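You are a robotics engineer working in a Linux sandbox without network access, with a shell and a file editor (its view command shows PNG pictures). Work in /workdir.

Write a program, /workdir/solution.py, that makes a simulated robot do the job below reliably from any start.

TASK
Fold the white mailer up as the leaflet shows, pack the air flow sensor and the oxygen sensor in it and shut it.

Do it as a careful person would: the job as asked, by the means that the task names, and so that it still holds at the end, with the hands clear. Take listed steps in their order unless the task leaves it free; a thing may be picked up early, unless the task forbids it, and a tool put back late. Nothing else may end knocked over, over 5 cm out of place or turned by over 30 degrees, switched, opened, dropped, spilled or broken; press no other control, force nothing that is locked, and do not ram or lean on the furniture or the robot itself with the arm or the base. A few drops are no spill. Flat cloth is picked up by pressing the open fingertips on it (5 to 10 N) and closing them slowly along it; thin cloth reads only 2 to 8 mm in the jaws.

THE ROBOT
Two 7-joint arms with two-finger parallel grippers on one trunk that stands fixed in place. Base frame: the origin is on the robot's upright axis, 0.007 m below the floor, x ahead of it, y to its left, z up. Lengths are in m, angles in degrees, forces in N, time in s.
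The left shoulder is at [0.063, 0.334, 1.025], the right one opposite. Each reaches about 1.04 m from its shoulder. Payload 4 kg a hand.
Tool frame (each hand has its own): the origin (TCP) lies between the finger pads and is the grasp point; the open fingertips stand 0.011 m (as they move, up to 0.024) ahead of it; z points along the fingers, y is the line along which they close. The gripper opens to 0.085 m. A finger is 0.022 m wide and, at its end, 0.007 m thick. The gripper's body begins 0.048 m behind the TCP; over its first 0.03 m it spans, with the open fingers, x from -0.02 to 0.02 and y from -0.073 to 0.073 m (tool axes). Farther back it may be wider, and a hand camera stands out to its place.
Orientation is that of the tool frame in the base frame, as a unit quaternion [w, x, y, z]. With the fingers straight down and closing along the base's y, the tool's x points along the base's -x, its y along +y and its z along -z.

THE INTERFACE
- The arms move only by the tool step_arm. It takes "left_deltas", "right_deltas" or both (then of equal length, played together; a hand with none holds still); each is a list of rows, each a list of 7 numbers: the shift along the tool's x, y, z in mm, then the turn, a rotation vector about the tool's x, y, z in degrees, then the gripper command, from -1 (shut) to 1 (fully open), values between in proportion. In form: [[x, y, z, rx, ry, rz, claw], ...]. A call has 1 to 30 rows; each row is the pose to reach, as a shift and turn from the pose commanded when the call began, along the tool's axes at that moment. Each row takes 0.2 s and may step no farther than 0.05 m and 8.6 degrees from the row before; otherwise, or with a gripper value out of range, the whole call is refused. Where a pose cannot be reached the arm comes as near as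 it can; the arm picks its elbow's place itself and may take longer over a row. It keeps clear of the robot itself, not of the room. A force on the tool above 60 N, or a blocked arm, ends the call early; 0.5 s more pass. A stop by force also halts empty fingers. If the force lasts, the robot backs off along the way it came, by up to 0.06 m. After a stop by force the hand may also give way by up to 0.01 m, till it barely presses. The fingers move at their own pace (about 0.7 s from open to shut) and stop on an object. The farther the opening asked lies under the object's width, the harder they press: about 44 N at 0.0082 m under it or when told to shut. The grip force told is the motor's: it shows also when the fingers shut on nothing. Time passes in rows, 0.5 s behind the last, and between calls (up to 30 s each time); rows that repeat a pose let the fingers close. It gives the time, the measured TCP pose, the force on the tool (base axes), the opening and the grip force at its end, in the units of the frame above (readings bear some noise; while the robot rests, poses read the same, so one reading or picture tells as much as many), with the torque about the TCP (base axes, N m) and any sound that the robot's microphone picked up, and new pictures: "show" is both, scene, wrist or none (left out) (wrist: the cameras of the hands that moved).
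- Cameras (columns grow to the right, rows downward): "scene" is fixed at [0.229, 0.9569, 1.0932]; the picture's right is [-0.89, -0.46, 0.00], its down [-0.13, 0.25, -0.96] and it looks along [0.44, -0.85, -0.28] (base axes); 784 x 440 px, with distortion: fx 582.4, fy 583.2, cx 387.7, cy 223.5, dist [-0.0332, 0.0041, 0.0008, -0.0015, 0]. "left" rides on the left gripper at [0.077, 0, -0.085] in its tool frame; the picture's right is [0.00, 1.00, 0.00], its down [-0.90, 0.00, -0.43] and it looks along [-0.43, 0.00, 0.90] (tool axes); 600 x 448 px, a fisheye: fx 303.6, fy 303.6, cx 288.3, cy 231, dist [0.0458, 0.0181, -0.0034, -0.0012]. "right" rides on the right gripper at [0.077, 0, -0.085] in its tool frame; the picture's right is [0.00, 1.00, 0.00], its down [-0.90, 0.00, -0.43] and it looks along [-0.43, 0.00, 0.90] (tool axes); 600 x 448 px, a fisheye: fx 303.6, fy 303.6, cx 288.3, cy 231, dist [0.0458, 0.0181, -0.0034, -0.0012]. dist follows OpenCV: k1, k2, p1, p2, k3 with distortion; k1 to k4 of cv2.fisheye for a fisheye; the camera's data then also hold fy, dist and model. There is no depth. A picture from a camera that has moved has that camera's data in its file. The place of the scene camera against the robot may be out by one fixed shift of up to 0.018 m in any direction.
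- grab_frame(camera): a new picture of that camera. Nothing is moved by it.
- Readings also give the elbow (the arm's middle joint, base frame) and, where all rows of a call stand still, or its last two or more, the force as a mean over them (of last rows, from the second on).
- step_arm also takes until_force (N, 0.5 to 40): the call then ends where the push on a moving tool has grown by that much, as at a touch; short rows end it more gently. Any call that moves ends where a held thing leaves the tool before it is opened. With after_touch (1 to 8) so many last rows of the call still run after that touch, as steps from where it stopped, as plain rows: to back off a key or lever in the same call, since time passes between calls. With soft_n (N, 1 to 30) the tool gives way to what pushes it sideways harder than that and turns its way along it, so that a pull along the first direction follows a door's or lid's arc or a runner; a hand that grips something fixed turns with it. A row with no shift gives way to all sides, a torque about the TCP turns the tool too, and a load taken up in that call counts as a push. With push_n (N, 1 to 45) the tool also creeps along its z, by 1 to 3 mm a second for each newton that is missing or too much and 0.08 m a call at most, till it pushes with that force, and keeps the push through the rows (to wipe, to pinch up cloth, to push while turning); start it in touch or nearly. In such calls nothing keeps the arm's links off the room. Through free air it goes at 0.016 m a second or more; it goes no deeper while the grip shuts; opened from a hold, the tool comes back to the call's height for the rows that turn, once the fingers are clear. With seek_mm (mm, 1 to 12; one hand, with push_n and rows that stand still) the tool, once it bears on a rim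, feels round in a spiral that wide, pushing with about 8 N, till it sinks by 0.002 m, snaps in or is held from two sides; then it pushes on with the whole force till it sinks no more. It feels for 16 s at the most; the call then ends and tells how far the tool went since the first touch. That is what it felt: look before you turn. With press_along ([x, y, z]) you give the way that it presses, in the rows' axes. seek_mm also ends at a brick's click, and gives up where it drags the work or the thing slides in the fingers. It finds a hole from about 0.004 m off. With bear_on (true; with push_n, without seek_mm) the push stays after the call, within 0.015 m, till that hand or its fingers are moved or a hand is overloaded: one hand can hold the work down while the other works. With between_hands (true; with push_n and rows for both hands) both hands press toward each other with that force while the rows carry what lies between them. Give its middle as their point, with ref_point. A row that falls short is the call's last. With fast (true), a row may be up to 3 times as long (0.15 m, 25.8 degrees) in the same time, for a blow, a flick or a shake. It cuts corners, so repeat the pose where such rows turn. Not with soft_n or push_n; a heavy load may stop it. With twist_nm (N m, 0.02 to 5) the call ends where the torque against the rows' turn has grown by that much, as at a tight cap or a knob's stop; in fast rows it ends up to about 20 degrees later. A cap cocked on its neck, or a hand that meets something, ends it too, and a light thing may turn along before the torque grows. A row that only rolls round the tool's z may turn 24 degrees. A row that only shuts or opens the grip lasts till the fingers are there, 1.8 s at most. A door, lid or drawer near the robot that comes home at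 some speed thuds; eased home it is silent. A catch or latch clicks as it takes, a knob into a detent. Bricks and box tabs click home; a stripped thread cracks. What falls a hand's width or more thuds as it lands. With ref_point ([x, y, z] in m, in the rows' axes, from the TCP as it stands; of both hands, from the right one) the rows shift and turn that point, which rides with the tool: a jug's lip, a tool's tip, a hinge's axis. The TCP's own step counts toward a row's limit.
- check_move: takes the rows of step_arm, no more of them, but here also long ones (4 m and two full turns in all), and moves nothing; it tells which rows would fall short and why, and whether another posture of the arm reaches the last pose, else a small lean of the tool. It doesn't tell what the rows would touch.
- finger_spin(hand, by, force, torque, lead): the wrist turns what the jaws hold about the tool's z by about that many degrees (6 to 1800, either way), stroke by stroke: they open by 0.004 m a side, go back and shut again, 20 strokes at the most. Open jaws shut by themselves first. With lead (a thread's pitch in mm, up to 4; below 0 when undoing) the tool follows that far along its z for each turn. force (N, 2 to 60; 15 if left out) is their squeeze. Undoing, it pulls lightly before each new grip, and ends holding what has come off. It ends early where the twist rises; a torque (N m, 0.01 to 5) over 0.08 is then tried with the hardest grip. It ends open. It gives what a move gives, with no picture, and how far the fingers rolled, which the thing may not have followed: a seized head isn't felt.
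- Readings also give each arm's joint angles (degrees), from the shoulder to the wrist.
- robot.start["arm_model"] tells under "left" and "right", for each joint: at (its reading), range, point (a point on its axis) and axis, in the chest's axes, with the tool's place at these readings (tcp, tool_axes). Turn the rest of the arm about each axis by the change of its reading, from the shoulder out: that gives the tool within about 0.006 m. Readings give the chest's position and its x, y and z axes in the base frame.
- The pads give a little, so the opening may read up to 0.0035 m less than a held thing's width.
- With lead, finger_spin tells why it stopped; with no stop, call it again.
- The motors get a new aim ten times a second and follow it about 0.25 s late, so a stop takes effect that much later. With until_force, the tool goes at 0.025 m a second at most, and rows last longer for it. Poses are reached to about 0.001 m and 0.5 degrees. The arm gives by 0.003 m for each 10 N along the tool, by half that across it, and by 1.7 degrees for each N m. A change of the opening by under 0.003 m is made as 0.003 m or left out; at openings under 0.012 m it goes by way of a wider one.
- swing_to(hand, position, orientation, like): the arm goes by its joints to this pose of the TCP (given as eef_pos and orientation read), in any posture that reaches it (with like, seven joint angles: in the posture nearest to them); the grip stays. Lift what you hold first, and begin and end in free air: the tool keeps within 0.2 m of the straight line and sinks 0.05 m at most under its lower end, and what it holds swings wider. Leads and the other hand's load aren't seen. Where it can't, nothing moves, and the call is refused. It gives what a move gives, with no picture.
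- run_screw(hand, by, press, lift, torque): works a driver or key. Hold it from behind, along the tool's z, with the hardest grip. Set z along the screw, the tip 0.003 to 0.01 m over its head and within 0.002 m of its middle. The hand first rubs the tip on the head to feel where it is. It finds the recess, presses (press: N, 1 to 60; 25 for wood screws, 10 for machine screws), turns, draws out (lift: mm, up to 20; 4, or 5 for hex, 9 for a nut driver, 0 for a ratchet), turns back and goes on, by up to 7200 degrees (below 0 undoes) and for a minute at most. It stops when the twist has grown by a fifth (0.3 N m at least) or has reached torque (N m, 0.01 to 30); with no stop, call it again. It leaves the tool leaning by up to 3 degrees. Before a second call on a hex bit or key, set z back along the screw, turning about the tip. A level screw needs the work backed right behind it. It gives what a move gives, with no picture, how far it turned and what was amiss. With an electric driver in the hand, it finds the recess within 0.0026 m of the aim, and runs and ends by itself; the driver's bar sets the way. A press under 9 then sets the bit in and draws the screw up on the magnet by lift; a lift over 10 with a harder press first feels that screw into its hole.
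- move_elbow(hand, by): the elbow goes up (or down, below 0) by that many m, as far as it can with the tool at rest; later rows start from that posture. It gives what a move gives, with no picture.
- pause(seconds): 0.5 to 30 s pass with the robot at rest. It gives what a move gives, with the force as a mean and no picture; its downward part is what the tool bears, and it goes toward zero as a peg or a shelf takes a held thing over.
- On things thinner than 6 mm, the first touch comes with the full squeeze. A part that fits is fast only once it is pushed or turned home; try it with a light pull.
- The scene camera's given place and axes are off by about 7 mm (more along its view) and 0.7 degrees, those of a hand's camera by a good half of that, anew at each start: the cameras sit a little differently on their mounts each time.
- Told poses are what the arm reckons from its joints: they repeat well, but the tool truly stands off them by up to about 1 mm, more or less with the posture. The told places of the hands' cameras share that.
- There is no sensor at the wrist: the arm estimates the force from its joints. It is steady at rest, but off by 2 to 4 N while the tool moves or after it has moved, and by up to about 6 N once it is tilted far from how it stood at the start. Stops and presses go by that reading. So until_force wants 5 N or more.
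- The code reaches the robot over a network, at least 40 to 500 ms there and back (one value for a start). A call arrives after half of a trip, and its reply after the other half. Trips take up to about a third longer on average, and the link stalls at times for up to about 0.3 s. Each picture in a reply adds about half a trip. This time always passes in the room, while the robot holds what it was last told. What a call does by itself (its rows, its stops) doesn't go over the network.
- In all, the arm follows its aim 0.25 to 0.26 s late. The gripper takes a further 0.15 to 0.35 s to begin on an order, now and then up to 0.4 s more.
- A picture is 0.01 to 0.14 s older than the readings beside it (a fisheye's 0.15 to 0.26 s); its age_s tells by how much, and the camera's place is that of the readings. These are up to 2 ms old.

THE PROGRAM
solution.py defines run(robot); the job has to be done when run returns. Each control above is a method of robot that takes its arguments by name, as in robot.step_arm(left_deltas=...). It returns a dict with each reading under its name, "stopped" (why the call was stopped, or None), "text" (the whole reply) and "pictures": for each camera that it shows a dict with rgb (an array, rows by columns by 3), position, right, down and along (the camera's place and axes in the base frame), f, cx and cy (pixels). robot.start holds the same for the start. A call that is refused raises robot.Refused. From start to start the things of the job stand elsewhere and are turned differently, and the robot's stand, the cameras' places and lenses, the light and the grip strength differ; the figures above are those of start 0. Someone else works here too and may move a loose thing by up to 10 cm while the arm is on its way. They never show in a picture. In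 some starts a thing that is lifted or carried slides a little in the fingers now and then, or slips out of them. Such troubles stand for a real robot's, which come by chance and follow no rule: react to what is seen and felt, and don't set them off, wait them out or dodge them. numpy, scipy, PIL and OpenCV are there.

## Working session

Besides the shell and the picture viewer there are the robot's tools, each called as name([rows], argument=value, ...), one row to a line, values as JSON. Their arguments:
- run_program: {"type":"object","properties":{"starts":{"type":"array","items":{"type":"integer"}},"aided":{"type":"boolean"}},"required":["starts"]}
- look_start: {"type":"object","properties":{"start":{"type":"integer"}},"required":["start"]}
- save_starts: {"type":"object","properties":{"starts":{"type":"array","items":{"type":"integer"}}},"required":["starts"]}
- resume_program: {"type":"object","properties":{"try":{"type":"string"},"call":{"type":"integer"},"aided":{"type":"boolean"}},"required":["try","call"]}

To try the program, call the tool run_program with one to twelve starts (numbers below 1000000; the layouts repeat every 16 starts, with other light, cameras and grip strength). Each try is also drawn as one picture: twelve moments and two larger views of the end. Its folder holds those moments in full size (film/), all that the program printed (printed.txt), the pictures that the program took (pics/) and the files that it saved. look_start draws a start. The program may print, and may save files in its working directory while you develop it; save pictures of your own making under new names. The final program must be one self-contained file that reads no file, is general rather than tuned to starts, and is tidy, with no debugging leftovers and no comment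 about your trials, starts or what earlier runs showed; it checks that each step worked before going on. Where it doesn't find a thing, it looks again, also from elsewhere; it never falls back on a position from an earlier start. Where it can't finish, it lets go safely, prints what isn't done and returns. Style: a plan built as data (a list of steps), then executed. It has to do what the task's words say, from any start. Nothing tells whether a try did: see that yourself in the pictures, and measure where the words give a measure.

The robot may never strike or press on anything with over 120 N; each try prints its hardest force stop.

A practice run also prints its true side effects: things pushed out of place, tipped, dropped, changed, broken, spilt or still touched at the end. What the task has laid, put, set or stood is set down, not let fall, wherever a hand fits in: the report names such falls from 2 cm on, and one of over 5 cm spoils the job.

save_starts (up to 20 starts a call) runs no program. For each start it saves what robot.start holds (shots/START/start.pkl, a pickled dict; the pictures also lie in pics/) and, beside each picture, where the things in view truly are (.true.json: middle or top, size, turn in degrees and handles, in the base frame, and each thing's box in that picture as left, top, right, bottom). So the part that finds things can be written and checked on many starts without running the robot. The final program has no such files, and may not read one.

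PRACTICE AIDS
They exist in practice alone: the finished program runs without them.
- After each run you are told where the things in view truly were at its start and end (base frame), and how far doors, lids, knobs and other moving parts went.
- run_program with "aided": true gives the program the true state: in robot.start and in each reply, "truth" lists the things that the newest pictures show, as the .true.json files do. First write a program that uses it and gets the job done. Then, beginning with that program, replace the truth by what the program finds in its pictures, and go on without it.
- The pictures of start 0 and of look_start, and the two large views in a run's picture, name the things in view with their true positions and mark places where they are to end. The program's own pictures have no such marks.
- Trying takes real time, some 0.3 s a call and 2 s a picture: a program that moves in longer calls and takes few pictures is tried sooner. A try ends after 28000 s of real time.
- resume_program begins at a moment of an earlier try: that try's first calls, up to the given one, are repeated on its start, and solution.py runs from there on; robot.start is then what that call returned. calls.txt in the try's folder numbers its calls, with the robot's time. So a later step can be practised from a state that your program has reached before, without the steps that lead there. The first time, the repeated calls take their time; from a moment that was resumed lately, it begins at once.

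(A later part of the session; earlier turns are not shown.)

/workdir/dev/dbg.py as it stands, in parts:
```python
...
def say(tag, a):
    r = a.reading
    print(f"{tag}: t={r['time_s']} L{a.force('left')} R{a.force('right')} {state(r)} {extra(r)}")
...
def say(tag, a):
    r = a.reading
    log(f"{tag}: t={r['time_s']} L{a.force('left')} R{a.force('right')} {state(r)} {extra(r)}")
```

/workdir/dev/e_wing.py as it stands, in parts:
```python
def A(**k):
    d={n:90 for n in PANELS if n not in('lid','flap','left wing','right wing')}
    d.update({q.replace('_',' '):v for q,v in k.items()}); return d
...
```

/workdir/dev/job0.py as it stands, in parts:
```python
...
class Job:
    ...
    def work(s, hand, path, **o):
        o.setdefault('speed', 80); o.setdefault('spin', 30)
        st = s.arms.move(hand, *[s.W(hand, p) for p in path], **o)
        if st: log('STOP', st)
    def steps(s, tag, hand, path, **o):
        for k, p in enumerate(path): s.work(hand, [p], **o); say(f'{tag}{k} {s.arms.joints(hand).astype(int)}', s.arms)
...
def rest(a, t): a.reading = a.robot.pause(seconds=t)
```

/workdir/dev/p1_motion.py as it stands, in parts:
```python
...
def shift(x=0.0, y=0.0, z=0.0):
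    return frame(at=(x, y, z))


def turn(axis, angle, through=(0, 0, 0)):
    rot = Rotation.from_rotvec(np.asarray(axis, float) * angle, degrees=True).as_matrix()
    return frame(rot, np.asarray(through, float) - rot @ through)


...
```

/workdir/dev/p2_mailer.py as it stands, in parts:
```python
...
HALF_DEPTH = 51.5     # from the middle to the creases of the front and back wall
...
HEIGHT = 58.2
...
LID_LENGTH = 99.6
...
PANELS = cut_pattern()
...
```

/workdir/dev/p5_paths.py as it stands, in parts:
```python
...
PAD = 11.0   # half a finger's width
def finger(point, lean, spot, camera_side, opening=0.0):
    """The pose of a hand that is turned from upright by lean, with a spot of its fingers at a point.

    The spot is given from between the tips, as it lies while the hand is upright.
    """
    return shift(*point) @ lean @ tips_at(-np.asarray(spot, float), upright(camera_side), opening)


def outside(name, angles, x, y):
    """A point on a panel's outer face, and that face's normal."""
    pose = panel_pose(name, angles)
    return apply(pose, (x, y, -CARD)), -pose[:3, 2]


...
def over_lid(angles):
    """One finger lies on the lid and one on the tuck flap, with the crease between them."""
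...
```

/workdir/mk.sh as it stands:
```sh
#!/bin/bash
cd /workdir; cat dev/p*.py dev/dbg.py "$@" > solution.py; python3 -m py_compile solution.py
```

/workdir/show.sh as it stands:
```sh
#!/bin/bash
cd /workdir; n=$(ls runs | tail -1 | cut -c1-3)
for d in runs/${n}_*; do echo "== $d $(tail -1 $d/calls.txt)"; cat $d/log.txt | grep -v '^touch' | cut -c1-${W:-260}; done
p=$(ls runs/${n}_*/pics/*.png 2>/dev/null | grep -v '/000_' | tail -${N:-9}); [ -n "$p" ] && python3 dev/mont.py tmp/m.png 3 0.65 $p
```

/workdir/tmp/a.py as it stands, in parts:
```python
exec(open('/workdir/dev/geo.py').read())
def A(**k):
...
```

```bash
cd /workdir && cat dev/geo.py dev/cam.py dev/mont.py; cat runs/027_start9/log.txt; tail -15 runs/027_start9/calls.txt
```

```text
import glob, sys
for _f in sorted(glob.glob('/workdir/dev/p*.py')): exec(open(_f).read())
exec(open('/workdir/dev/dbg.py').read())
sys.path.insert(0,'/workdir/dev')
import cam
from scipy.spatial import ConvexHull, cKDTree
from functools import lru_cache
def _prism(yz, hx): return np.array([(s*hx,y,z) for y,z in yz for s in (-1,1)])
def _disc(c,r,n=8): return [(c[0]+r*cos(a),c[1]+r*sin(a)) for a in np.arange(n)*360/n]
@lru_cache(None)
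def grip_parts(w):
    zf=tip_reach(w)-44.5; yf=w/2+7.5
    th=np.degrees(np.arctan2(37,44)-np.arctan2(yf-13.2,zf+77.5))
    d=(30.6+31.5*cos(th)+4.1*sin(th),-83.5+31.5*sin(th)-4.1*cos(th))
    f={'pad':_prism([(w/2,zf+7),(w/2+8,zf+7),(w/2+8,zf+44.5),(w/2,zf+44.5)],11),
       'follower':_prism(_disc((yf,zf),6)+_disc((yf+18,zf-6.5),6)+[(w/2+12,zf+16),(w/2+3,zf+16)],13.5),
       'spring':_prism(_disc((yf,zf),6)+_disc((13.2,-77.5),6),19.5),
       'coupler':_prism(_disc(d,6)+_disc((yf+18,zf-6.5),6),13.5),
       'driver':_prism(_disc(d,6)+_disc((30.6,-83.5),7),13.5)}
    P={}
    for k,v in f.items(): P[k+'+']=v; P[k+'-']=v*(1,-1,1)
    cyl=lambda r,z0,z1:np.array([(x,y,z) for x,y in _disc((0,0),r,12) for z in (z0,z1)])
    P['base']=np.vstack([cyl(37.5,-142,-105),_prism([(-42,-95),(42,-95),(-42,-76),(42,-76),(20,-65),(-20,-65)],28)])
    P['wrist']=cyl(44,-142,-350)
    P['vision']=np.array([(x,y,z) for x in (30,70) for y in (-45,45) for z in (-168,-142)],float)
    P['camera']=apply(shift(77,0,-85)@turn(Y,-25.5),[(x,y,z) for x in (-13,13) for y in (-13,13) for z in (-33,0)])
    P['rear']=np.array([(x,y,z) for x in (-35,-55) for y in (-13,13) for z in (-133,-98)],float)
    P['bracket']=np.array([(x,y,z+dz) for x,z in ((30,-125),(75,-103)) for y in (-6,6) for dz in (-4,4)],float)
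    return P
def _samp(v,step):
    h=ConvexHull(v); out=[]
    for t in h.simplices:
        a,b,c=v[t]; n=int(max(np.linalg.norm(b-a),np.linalg.norm(c-a),np.linalg.norm(c-b))/step)+1
        i,j=np.mgrid[0:n+1,0:n+1]; m=i+j<=n
        out.append(a+np.outer(i[m]/n,b-a)+np.outer(j[m]/n,c-a))
    p=np.vstack(out); _,k=np.unique(np.round(p/(step*.7)),axis=0,return_index=True)
    return np.vstack([p[k],v])
@lru_cache(None)
def grip_pts(w):
    P=grip_parts(w); S={k:_samp(v,2.5 if k[:3] in('pad','fol') else 4 if k not in ('wrist','vision') else 8) for k,v in P.items()}
    return np.vstack(list(S.values())), np.array([k for k,v in S.items() for _ in v])
def poly_dist(q,poly):
    poly=np.array(poly,float); a=poly; b=np.roll(poly,-1,0); e=b-a
    t=np.clip(((q[:,None,:2]-a)*e).sum(-1)/(e*e).sum(-1),0,1)
    d=np.linalg.norm(q[:,None,:2]-a-t[...,None]*e,axis=-1).min(1)
    x,y=q[:,0:1],q[:,1:2]
    ins=((((a[:,1]>y)!=(b[:,1]>y))&(x<e[:,0]*(y-a[:,1])/(e[:,1]+1e-12)+a[:,0])).sum(1)%2)==1
    dz=np.abs(q[:,2])-CARD
    return np.where(ins,np.where(dz<-0.6,-d,dz),np.hypot(d,np.maximum(dz,0)))
def clear(T,w,angles,lim=12):
    pts,lab=grip_pts(int(round(w))); p=apply(T,pts); out=[]
    for n in PANELS:
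        q=apply(inv(panel_pose(n,angles)),p); m=np.abs(q[:,2])<lim+2
        if not m.any(): continue
        d=poly_dist(q[m],PANELS[n][3]); l=lab[m]; pad=np.char.startswith(l,'pad')
        for mm in (pad,~pad):
            if mm.any():
                k=np.argmin(np.where(mm,d,1e9))
                if d[k]<lim: out.append(f'{n}/{l[k]}:{d[k]:.0f}')
    k=np.argmin(p[:,2])
    if p[k,2]+CARD<lim: out.append(f'table/{lab[k]}:{p[k,2]+CARD:.0f}')
    return ' '.join(out)
def hands_gap(T1,w1,T2,w2):
    p1,l1=grip_pts(int(round(w1))); p2,l2=grip_pts(int(round(w2)))
    d,i=cKDTree(apply(T1,p1)).query(apply(T2,p2[::3]),distance_upper_bound=80); k=np.argmin(d)
    return f'{l1[i[k]]}/{l2[::3][k]}:{d[k]:.0f}' if d[k]<80 else 'far'
def draw(hands,angles,views=((0,90),(-90,0),(0,0),(-60,30)),size=400,scale=1.0,centre=(0,20,70)):
    ims=[]
    for az,el in views:
        if el==90: az=-90
        f=np.array([cos(az)*cos(el),sin(az)*cos(el),sin(el)]); r=np.array([-sin(az),cos(az),0]); u=np.cross(f,r)
        im=np.full((size,size,3),255,np.uint8)
        pr=lambda P:np.round(np.c_[size/2+(P-centre)@r*scale,size/2-(P-centre)@u*scale]).astype(np.int32)
        for n in PANELS:
            P=apply(panel_pose(n,angles),[(x,y,0) for x,y in PANELS[n][3]])
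            o=im.copy(); cv2.fillPoly(o,[pr(P)],(150,200,220)); im=cv2.addWeighted(im,.7,o,.3,0); cv2.polylines(im,[pr(P)],True,(0,0,0),1)
        for (T,w),col in zip(hands,((200,0,0),(0,0,200),(0,150,0),(150,0,150))):
            for v in grip_parts(int(round(w))).values(): cv2.polylines(im,[cv2.convexHull(pr(apply(T,v)))],True,col,1)
        ims.append(im)
    return np.hstack(ims)
exec(open('/workdir/dev/kin.py').read())
import numpy as np, cv2, json
def project(c, P):
    P=np.asarray(P,float)-np.asarray(c['position'])
    x=P@np.asarray(c['right']); y=P@np.asarray(c['down']); z=P@np.asarray(c['along'])
    k=c['dist']
    if c['model']=='fisheye':
        r=np.hypot(x,y)+1e-12; t=np.arctan2(r,z); t2=t*t
        d=t*(1+t2*(k[0]+t2*(k[1]+t2*(k[2]+t2*k[3]))))
        u,v=x*d/r,y*d/r
    else:
        a,b=x/z,y/z; r2=a*a+b*b; g=1+r2*(k[0]+r2*(k[1]+r2*k[4]))
        u=a*g+2*k[2]*a*b+k[3]*(r2+2*a*a); v=b*g+k[2]*(r2+2*b*b)+2*k[3]*a*b
    return np.stack([c['f']*u+c['cx'],c['fy']*v+c['cy']],-1)
def rect(c,o,ex,ey,xr,yr,res):
    xs=np.arange(xr[0],xr[1],res); ys=np.arange(yr[1],yr[0],-res)
    P=o+xs[None,:,None]*ex+ys[:,None,None]*ey
    uv=project(c,P).astype(np.float32)
    return cv2.remap(c['rgb'],uv[...,0],uv[...,1],cv2.INTER_CUBIC)
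def load(f):
    c=json.load(open(f[:-4]+'.json')); c['rgb']=cv2.imread(f)[...,::-1].copy(); return c
import sys
from PIL import Image
def mont(files, out, n=3, scale=1.0):
    ims=[Image.open(f).convert('RGB') for f in files]
    ims=[i.resize((int(i.width*scale),int(i.height*scale)),Image.LANCZOS) for i in ims]
    w=max(i.width for i in ims); h=max(i.height for i in ims)
    im=Image.new('RGB',(w*n,h*((len(ims)+n-1)//n)))
    for k,i in enumerate(ims): im.paste(i,((k%n)*w,(k//n)*h))
    im.save(out)
if __name__=='__main__':
    mont(sys.argv[4:],sys.argv[1],int(sys.argv[2]),float(sys.argv[3]))
pinch: t=320.7 L[-1.8 -2.   0.2] R[-0.9 -1.5  0. ] box [534.3  13.  744.6] -91.0 t0 F=90 B=90 eLF=89 eRF=89 eRB=89 Lt=92 Li=87 Ro=90 Rt=94 Ri=85 wR=91 
wing160: t=329.3 L[-1.7  3.8 -1.8] R[-1.1 -1.9  0.3] box [535.2  12.  744.8] -91.8 t0 F=90 eRB=90 Lo=90 Lt=92 Li=87 Ro=90 Rt=94 Ri=85 lid=1 wL=160 wR=91 tuck=56 
free: t=339.9 L[-2.8  1.9 -0.9] R[-1.5 -1.1  1.1] box [534.4  13.4 744.7] -91.2 t0 F=90 B=91 eRB=89 Lo=90 Lt=92 Li=87 Ro=90 Rt=94 Ri=85 wL=93 wR=91 
touch left err [-1.   0.6 -0.3] dz -1.27
hold: t=354.6 L[-0.6  0.7 18.2] R[-1.  -0.1  0. ] box [534.4  13.  744.5] -91.1 t0 F=90 B=91 Lo=90 Lt=92 Li=87 Ro=90 Rt=94 Ri=85 wL=93 wR=91 tuck=56 
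lid0 [-10  72 -35  57 -34  80  62]: t=361.2 L[-0.4  1.  24.9] R[-1.4  0.8 -2.2] box [534.2  13.1 744.4] -91.3 t0 F=90 B=91 Lo=90 Lt=92 Li=87 Ro=90 Rt=94 Ri=85 lid=4 wL=93 wR=91 tuck=64 
lid1 [-14  66 -38  72 -33  66  78]: t=362.5 L[-0.4  1.  24.8] R[-1.5  0.6  1.1] box [534.3  13.  744.2] -91.3 t0 F=90 B=91 Lo=90 Lt=92 Li=87 Ro=90 Rt=94 Ri=85 lid=9 wL=93 wR=91 tuck=85 
lid2 [-21  60 -45  91 -34  43 102]: t=364.0 L[-0.7  1.3 25.5] R[-3.2  1.6  2.3] box [534.2  13.1 744.2] -91.3 t0 F=90 B=91 Lo=90 Lt=92 Li=87 Ro=90 Rt=94 Ri=85 lid=24 wL=93 wR=91 tuck=101 
lid3 [-28  63 -56 106 -34  20 122]: t=366.0 L[-0.2  0.8 24.6] R[-4.1  1.6  1.8] box [534.2  13.1 744.2] -91.3 t0 F=90 B=91 Lo=90 Lt=92 Li=87 Ro=90 Rt=94 Ri=85 lid=40 wL=93 wR=91 tuck=107 
lid4 [-34  74 -66 117 -27  -1 135]: t=367.5 L[-0.2  1.1 24.5] R[-4.4  2.1  1.9] box [534.4  13.1 744.2] -91.1 t0 F=90 B=91 Lo=90 Lt=92 Li=87 Ro=90 Rt=94 Ri=85 lid=55 wL=93 wR=91 tuck=106 
lid5 [-35  80 -69 121 -20 -10 139]: t=368.6 L[-0.2  1.  24.7] R[-3.1  0.   0.8] box [534.3  13.1 744.3] -91.1 t0 F=90 B=90 Lo=90 Lt=92 Li=87 Ro=90 Rt=94 Ri=85 lid=62 wL=93 wR=91 tuck=105 
lid6 [-36  83 -70 123 -19 -14 144]: t=369.5 L[-0.4  1.1 24.7] R[-3.   1.6  0.4] box [534.4  13.1 744.3] -91.1 t0 F=90 B=90 Lo=90 Lt=92 Li=87 Ro=90 Rt=94 Ri=85 lid=67 wL=93 wR=91 tuck=104 
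145 349.6 s step_arm
146 350.6 s step_arm
147 352.2 s step_arm
148 353.6 s step_arm
149 354.6 s step_arm
150 359.7 s step_arm
151 361.2 s step_arm
152 362.5 s step_arm
153 364.0 s step_arm
154 366.0 s step_arm
155 367.5 s step_arm
156 368.6 s step_arm
157 369.5 s step_arm
158 370.4 s step_arm
159 370.5 s grab_frame
```

View /workdir/runs/027_start9/film.png

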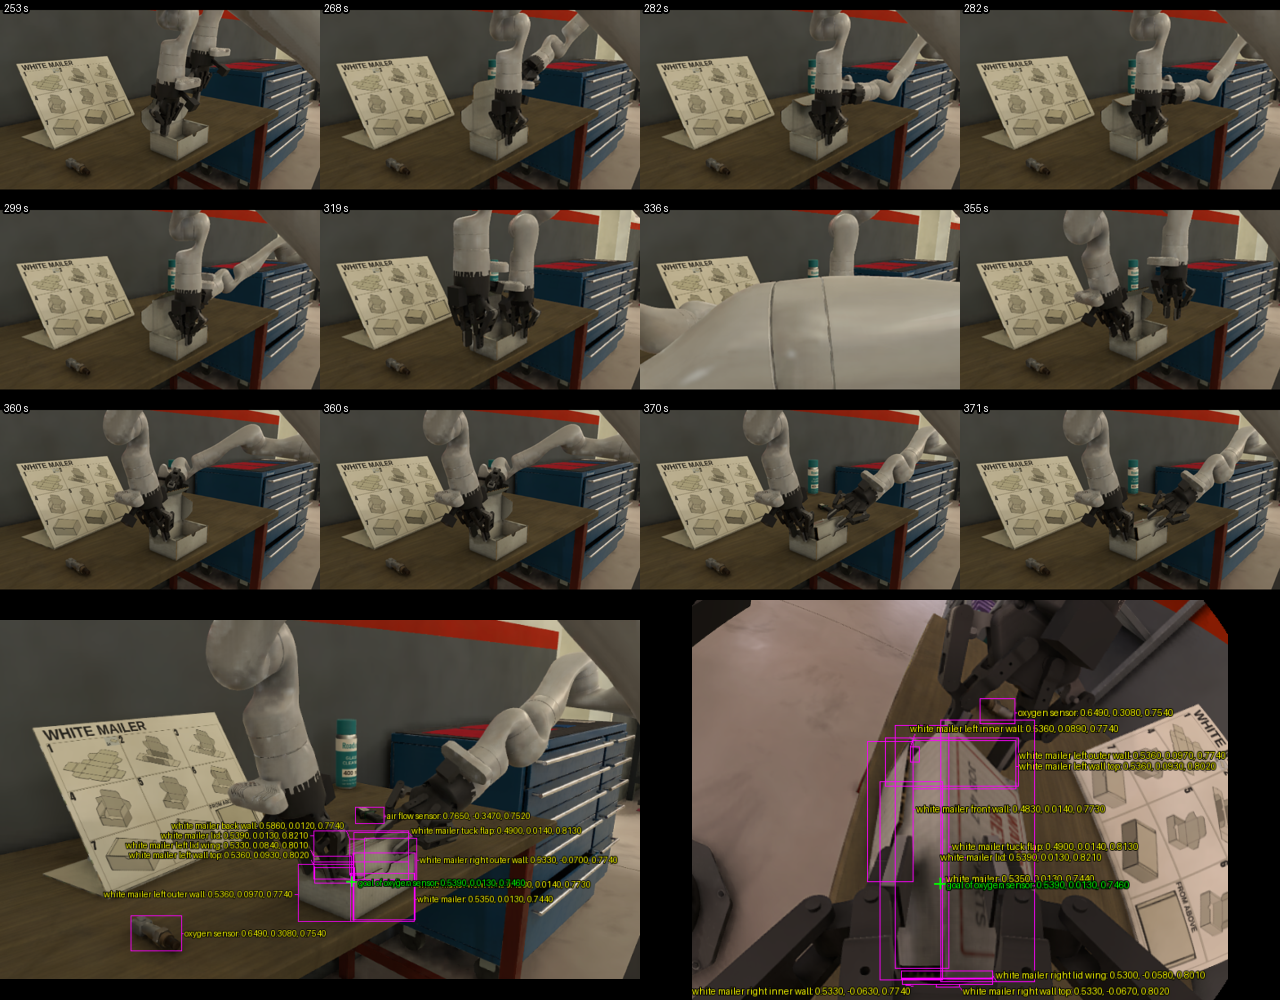

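View /workdir/tmp/leaf.png

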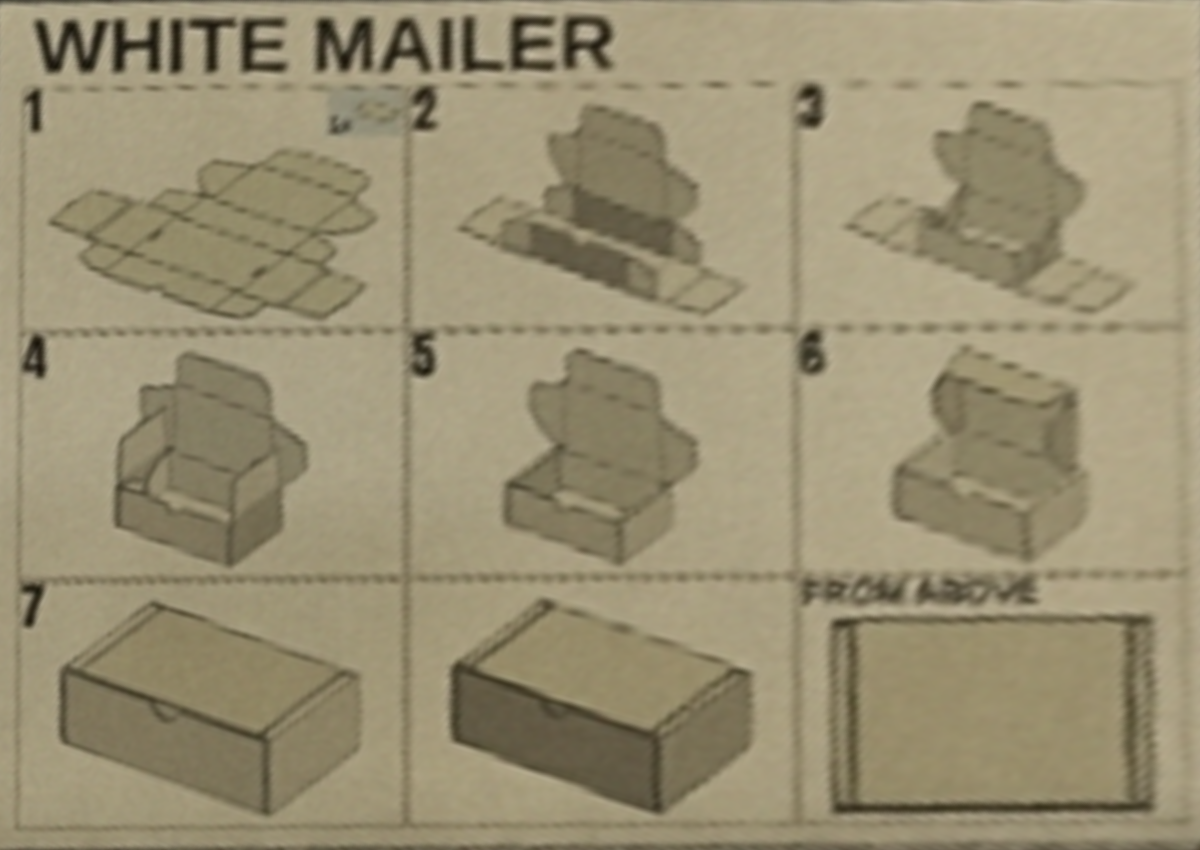

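```bash
cd /workdir && cp dev/e1.py dev/e_close0.py && cat > dev/e1.py <<'EOF'
def A(**k):
    d={n:90 for n in PANELS if n not in('lid','flap','left wing','right wing')}
    d.update({q.replace('_',' '):v for q,v in k.items()}); return d
def run(robot):
    j = Job(robot); a = j.arms; R, L = 'right', 'left'
    hinge = (0, HALF_DEPTH, HEIGHT)
    p, w = over_lid(A(lid=67, flap=108))
    # open the front finger while the lid finger stays
    p2 = p @ shift(0, 0, 0)
    for l, o in ((72, 55), (78, 62), (84, 62), (88, 62), (91, 62), (94, 62)):
        pt, _ = outside('lid', A(lid=l), 20, HALF_DEPTH + HEIGHT + LID_LENGTH - 27)
        P = finger(pt, turn(X, np.interp(l, (67, 84), (12, 0))) @ turn(Y, 60), (PAD, o / 2, 0), 180, o)
        j.steps(f'lid{l}', R, [(P, o)], show='wrist')
    rest(a, 3)
    j.work(R, [shift(20, 0, 50) @ P], show='both'); say('off', a)
    rest(a, 5); say('rest', a); j.work(R, [shift(30, 0, 60) @ P], show='both'); say('off', a)
EOF
./mk.sh dev/job0.py dev/e1.py; cat dev/kin.py; python3 - <<'EOF'
exec(open('/workdir/dev/geo.py').read())
def A(**k):
    d={n:90 for n in PANELS if n not in('lid','flap','left wing','right wing')}
    d.update({q.replace('_',' '):v for q,v in k.items()}); return d
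print(over_lid(A(lid=67,flap=108)))
EOF
```

```text
def _rod(a,t):
    t=np.radians(t); K=np.array([[0,-a[2],a[1]],[a[2],0,-a[0]],[-a[1],a[0],0]])
    return np.eye(3)+np.sin(t)*K+(1-np.cos(t))*K@K
class Chain0:
    def __init__(s, model):
        s.at=np.array(model['at']); s.lim=np.array(model['range']); s.pt=np.array(model['point'])*1000+(0,0,1025); s.ax=unit(model['axis'])
        s.tool=frame(Rotation.from_matrix(np.array(model['tool_axes']).T).as_matrix(), np.array(model['tcp'])*1000+(0,0,1025))
    def fk(s,q):
        R=np.eye(3); p=np.zeros(3); pts=[]; axs=[]
        for i in range(7):
            pts.append(R@s.pt[i]+p); axs.append(R@s.ax[i])
            r=_rod(s.ax[i],q[i]-s.at[i]); p=p+R@(s.pt[i]-r@s.pt[i]); R=R@r
        return frame(R,p)@s.tool,np.array(pts),np.array(axs)
    def ik(s,T,q,it=15):
        q=np.array(q,float); mid=s.lim.mean(1); half=np.ptp(s.lim,axis=1)/2
        for k in range(it):
            F,p,a=s.fk(q); e=np.r_[(T[:3,3]-F[:3,3])/300,np.radians(F[:3,:3]@rotvec(inv(F)@T))]
            if np.linalg.norm(e)<2e-3 and k>1: break
            J=np.vstack([np.cross(a,F[:3,3]-p).T/300,a.T]); u=(q-mid)/half
            W=np.diag(1/(1+30*u**40)); Ji=W@J.T@np.linalg.inv(J@W@J.T+1e-4*np.eye(6))
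            up=np.r_[np.cross(a[:3],p[3]-p[:3])[:,2],0,0,0,0]/400
            d=Ji@e+(np.eye(7)-np.linalg.pinv(J)@J)@(-0.15*u**9+0.02*up)*(k<2)
            d*=min(1,.3/np.abs(d).max()); q=np.clip(q+np.degrees(d),s.lim[:,0],s.lim[:,1])
        return q,apart(s.fk(q)[0],T)
_s=pickle.load(open('/workdir/shots/9/start.pkl','rb'))
CH={h:Chain0(_s['arm_model'][h]) for h in HANDS}
HOMEQ=[0,25,-35,80,15,80,142]
def follow(hand,poses,q=HOMEQ,names=None,quiet=False):
    c=CH[hand]; q=np.array(q,float); ok=True
    for k,T in enumerate(poses):
        T0=c.fk(q)[0]; d,a=apart(T0,T); n=int(max(d/30,a/8))+1; worst=0; m=999
        for i in range(n):
            q,e=c.ik(blend(T0,T,(i+1)/n),q); worst=max(worst,e[0],e[1]*3); m=min(m,(q-c.lim[:,0]).min(),(c.lim[:,1]-q).min())
        ok&=worst<2
        if not quiet: print(hand,names[k] if names else k,np.round(q).astype(int),f'margin {m:.0f}','wrist',np.round(c.fk(q)[1][5]).astype(int),'FAIL %.0f'%worst if worst>2 else '')
    return q if not quiet else (q,ok)
(array([[ -0.5,   0. ,  -0.9,  35.3],
       [ -0.4,   0.9,   0.3, -40.5],
       [  0.7,   0.5,  -0.4,  97.6],
       [  0. ,   0. ,   0. ,   1. ]]), 34.16745460691843)
```

```bash
cd /workdir && sed -i 's/(67, 84), (12, 0)/(67, 84), (28, 0)/' dev/e1.py && ./mk.sh dev/job0.py dev/e1.py
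```

```text
(no output)
```

resume_program(try="027_start9", call=158, aided=true)

```text
start 9: the program ran to its end; ended at 389 s after 10 calls; force stops 0; side effects: return box left side is still touched; return box left roll is still touched; picture: runs/028_start9/film.png
truly, at the start (base frame, m): white mailer middle [0.604, -0.086, 0.744], turned -96.0 degrees; air flow sensor middle [0.765, -0.347, 0.752], turned -22.0 degrees; white mailer inside top [0.608, -0.087, 0.746], turned -96.0 degrees; oxygen sensor middle [0.649, 0.308, 0.754], turned 1.0 degrees; white mailer right inner wall middle [0.585, -0.262, 0.744], turned to -0.0 degrees (shut 90.0, open 0.0); white mailer right wall top middle [0.589, -0.23, 0.744], turned to -0.0 degrees (shut 90.0, open 0.0); white mailer right outer wall middle [0.592, -0.198, 0.744], turned to -0.0 degrees (shut 90.0, open 0.0); white mailer right front ear middle [0.515, -0.18, 0.744], turned to -0.0 degrees (shut 90.0, open 0.0); white mailer right back ear middle [0.672, -0.196, 0.744], turned to 0.0 degrees (shut 90.0, open 0.0); white mailer front wall middle [0.524, -0.078, 0.744], turned to 0.0 degrees (shut 90.0, open 0.0); white mailer right lid wing middle [0.753, -0.195, 0.744], turned to 0.0 degrees (shut 90.0, open 0.0); white mailer back wall middle [0.684, -0.095, 0.744], turned to -0.0 degrees (shut 90.0, open 0.0); white mailer lid middle [0.763, -0.103, 0.744], turned to -0.0 degrees (shut 90.0, open 0.0); white mailer left inner wall middle [0.622, 0.089, 0.744], turned to -0.0 degrees (shut 90.0, open 0.0); white mailer left front ear middle [0.536, 0.024, 0.744], turned to -0.0 degrees (shut 90.0, open 0.0); white mailer left wall top middle [0.619, 0.058, 0.744], turned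 to -0.0 degrees (shut 90.0, open 0.0)
truly, at the end (base frame, m): white mailer middle [0.535, 0.013, 0.745], turned -91.0 degrees; air flow sensor middle [0.765, -0.347, 0.752], turned -22.0 degrees; white mailer inside top [0.539, 0.013, 0.746], turned -91.0 degrees; oxygen sensor middle [0.649, 0.308, 0.754], turned 1.0 degrees; white mailer left wall top middle [0.536, 0.093, 0.802], turned to 91.9 degrees (shut 90.0, open 0.0); white mailer left lid wing middle [0.537, 0.084, 0.779], turned to 92.7 degrees (shut 90.0, open 0.0); white mailer left outer wall middle [0.536, 0.097, 0.774], turned to 89.7 degrees (shut 90.0, open 0.0); white mailer left inner wall middle [0.536, 0.089, 0.774], turned to 87.4 degrees (shut 90.0, open 0.0); white mailer left front ear middle [0.507, 0.094, 0.772], turned to 89.5 degrees (shut 90.0, open 0.0); white mailer right wall top middle [0.533, -0.067, 0.802], turned to 93.8 degrees (shut 90.0, open 0.0); white mailer lid middle [0.535, 0.013, 0.8], turned to 91.5 degrees (shut 90.0, open 0.0); white mailer right front ear middle [0.504, -0.066, 0.772], turned to 89.4 degrees (shut 90.0, open 0.0); white mailer right lid wing middle [0.534, -0.059, 0.779], turned to 91.0 degrees (shut 90.0, open 0.0); white mailer right inner wall middle [0.533, -0.063, 0.774], turned to 85.4 degrees (shut 90.0, open 0.0); white mailer right outer wall middle [0.533, -0.07, 0.774], turned to 89.5 degrees (shut 90.0, open 0.0); white mailer tuck flap middle [0.486, 0.014, 0.773], turned to 88.0 degrees (shut 90.0, open 0.0)
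truly, parts that move: white mailer right inner wall turns from 90 (shut) to 0 (open) degrees: -0 at the start, -0 to 85.4 on the way, 85.4 at the end; white mailer right wall top turns from 90 (shut) to 0 (open) degrees: -0 at the start, -0 to 93.9 on the way, 93.8 at the end; white mailer right outer wall turns from 90 (shut) to 0 (open) degrees: -0 at the start, -0 to 89.5 on the way, 89.5 at the end; white mailer right front ear turns from 90 (shut) to 0 (open) degrees: -0 at the start, -0 to 89.4 on the way, 89.4 at the end; white mailer right back ear turns from 90 (shut) to 0 (open) degrees: 0 at the start, 0 to 0 on the way, 0 at the end; white mailer front wall turns from 90 (shut) to 0 (open) degrees: 0 at the start, 0 to 90.3 on the way, 89.5 at the end; white mailer right lid wing turns from 90 (shut) to 0 (open) degrees: 0 at the start, 0 to 91 on the way, 91 at the end; white mailer back wall turns from 90 (shut) to 0 (open) degrees: -0 at the start, -0 to 91.3 on the way, 91.3 at the end
```

```bash
cd /workdir && ./show.sh
```

```text
== runs/028_start9 168 388.9 s step_arm
lid720 [-34  79 -66 119 -26  -6 138]: t=371.9 L[-0.4  1.  24.6] R[-1.7  1.5 -1.4] box [534.6  13.  744.4] -91.1 t0 F=90 eLF=90 eRF=89 Lo=90 Lt=92 Li=87 Ro=90 Rt=94 Ri=85 lid=72 wL=93 wR=91 tuck=102 
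lid780 [-32  74 -62 115 -31   3 132]: t=373.5 L[ 0.   0.8 24.4] R[-3.2  1.6  1.1] box [534.6  13.  744.3] -91.1 t0 F=90 eLF=90 eRF=89 Lo=90 Lt=92 Li=87 Ro=90 Rt=94 Ri=85 lid=76 wL=93 wR=91 tuck=101 
lid840 [-28  70 -55 110 -34  15 124]: t=374.6 L[ 0.   0.6 24.4] R[-3.1  1.1  0.2] box [534.6  13.  744.3] -91.1 t0 F=90 eLF=90 eRF=89 Lo=90 Lt=92 Li=87 Ro=90 Rt=94 Ri=85 lid=83 wL=93 wR=91 tuck=96 
lid880 [-28  71 -56 110 -34  14 125]: t=375.5 L[ 0.   0.8 24.2] R[-1.2 -1.1 -1.1] box [534.6  13.  744.3] -91.1 t0 F=90 eLF=90 eRF=89 Lo=90 Lt=92 Li=87 Ro=90 Rt=94 Ri=85 lid=87 wL=93 wR=91 tuck=93 
lid910 [-28  71 -56 110 -34  14 125]: t=376.4 L[-0.1  0.8 24.4] R[-0.2  0.3  1.5] box [534.6  13.  744.3] -91.1 t0 F=90 eLF=90 eRF=89 Lo=90 Lt=92 Li=87 Ro=90 Rt=94 Ri=85 lid=89 wL=93 wR=91 tuck=90 
lid940 [-28  72 -56 110 -34  14 125]: t=377.3 L[-0.1  0.7 24.5] R[-1.4 -1.5  3.5] box [534.6  13.  744.3] -91.1 t0 F=90 eLF=90 eRF=89 Lo=90 Lt=92 Li=87 Ro=90 Rt=94 Ri=85 lid=92 wL=93 wR=91 tuck=88 
off: t=382.4 L[-0.1  0.8 24.1] R[-1.2  1.2 -1.8] box [534.6  13.  744.3] -91.2 t0 F=90 eLF=90 eRF=89 Lo=90 Lt=92 Li=87 Rt=94 Ri=85 lid=92 wL=93 wR=91 tuck=88 
rest: t=388.1 L[ 0.2  0.8 24.2] R[-1.   1.2 -1.8] box [534.6  13.  744.3] -91.2 t0 F=90 eLF=90 eRF=89 Lo=90 Lt=92 Li=87 Rt=94 Ri=85 lid=92 wL=93 wR=91 tuck=88 
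off: t=388.9 L[-0.1  0.9 24.4] R[-1.7  0.  -1.4] box [534.6  13.1 744.4] -91.1 t0 eLF=90 eRF=89 Lo=90 Lt=92 Li=87 Ro=90 Rt=94 Ri=85 lid=92 wL=93 wR=91 tuck=88 
```

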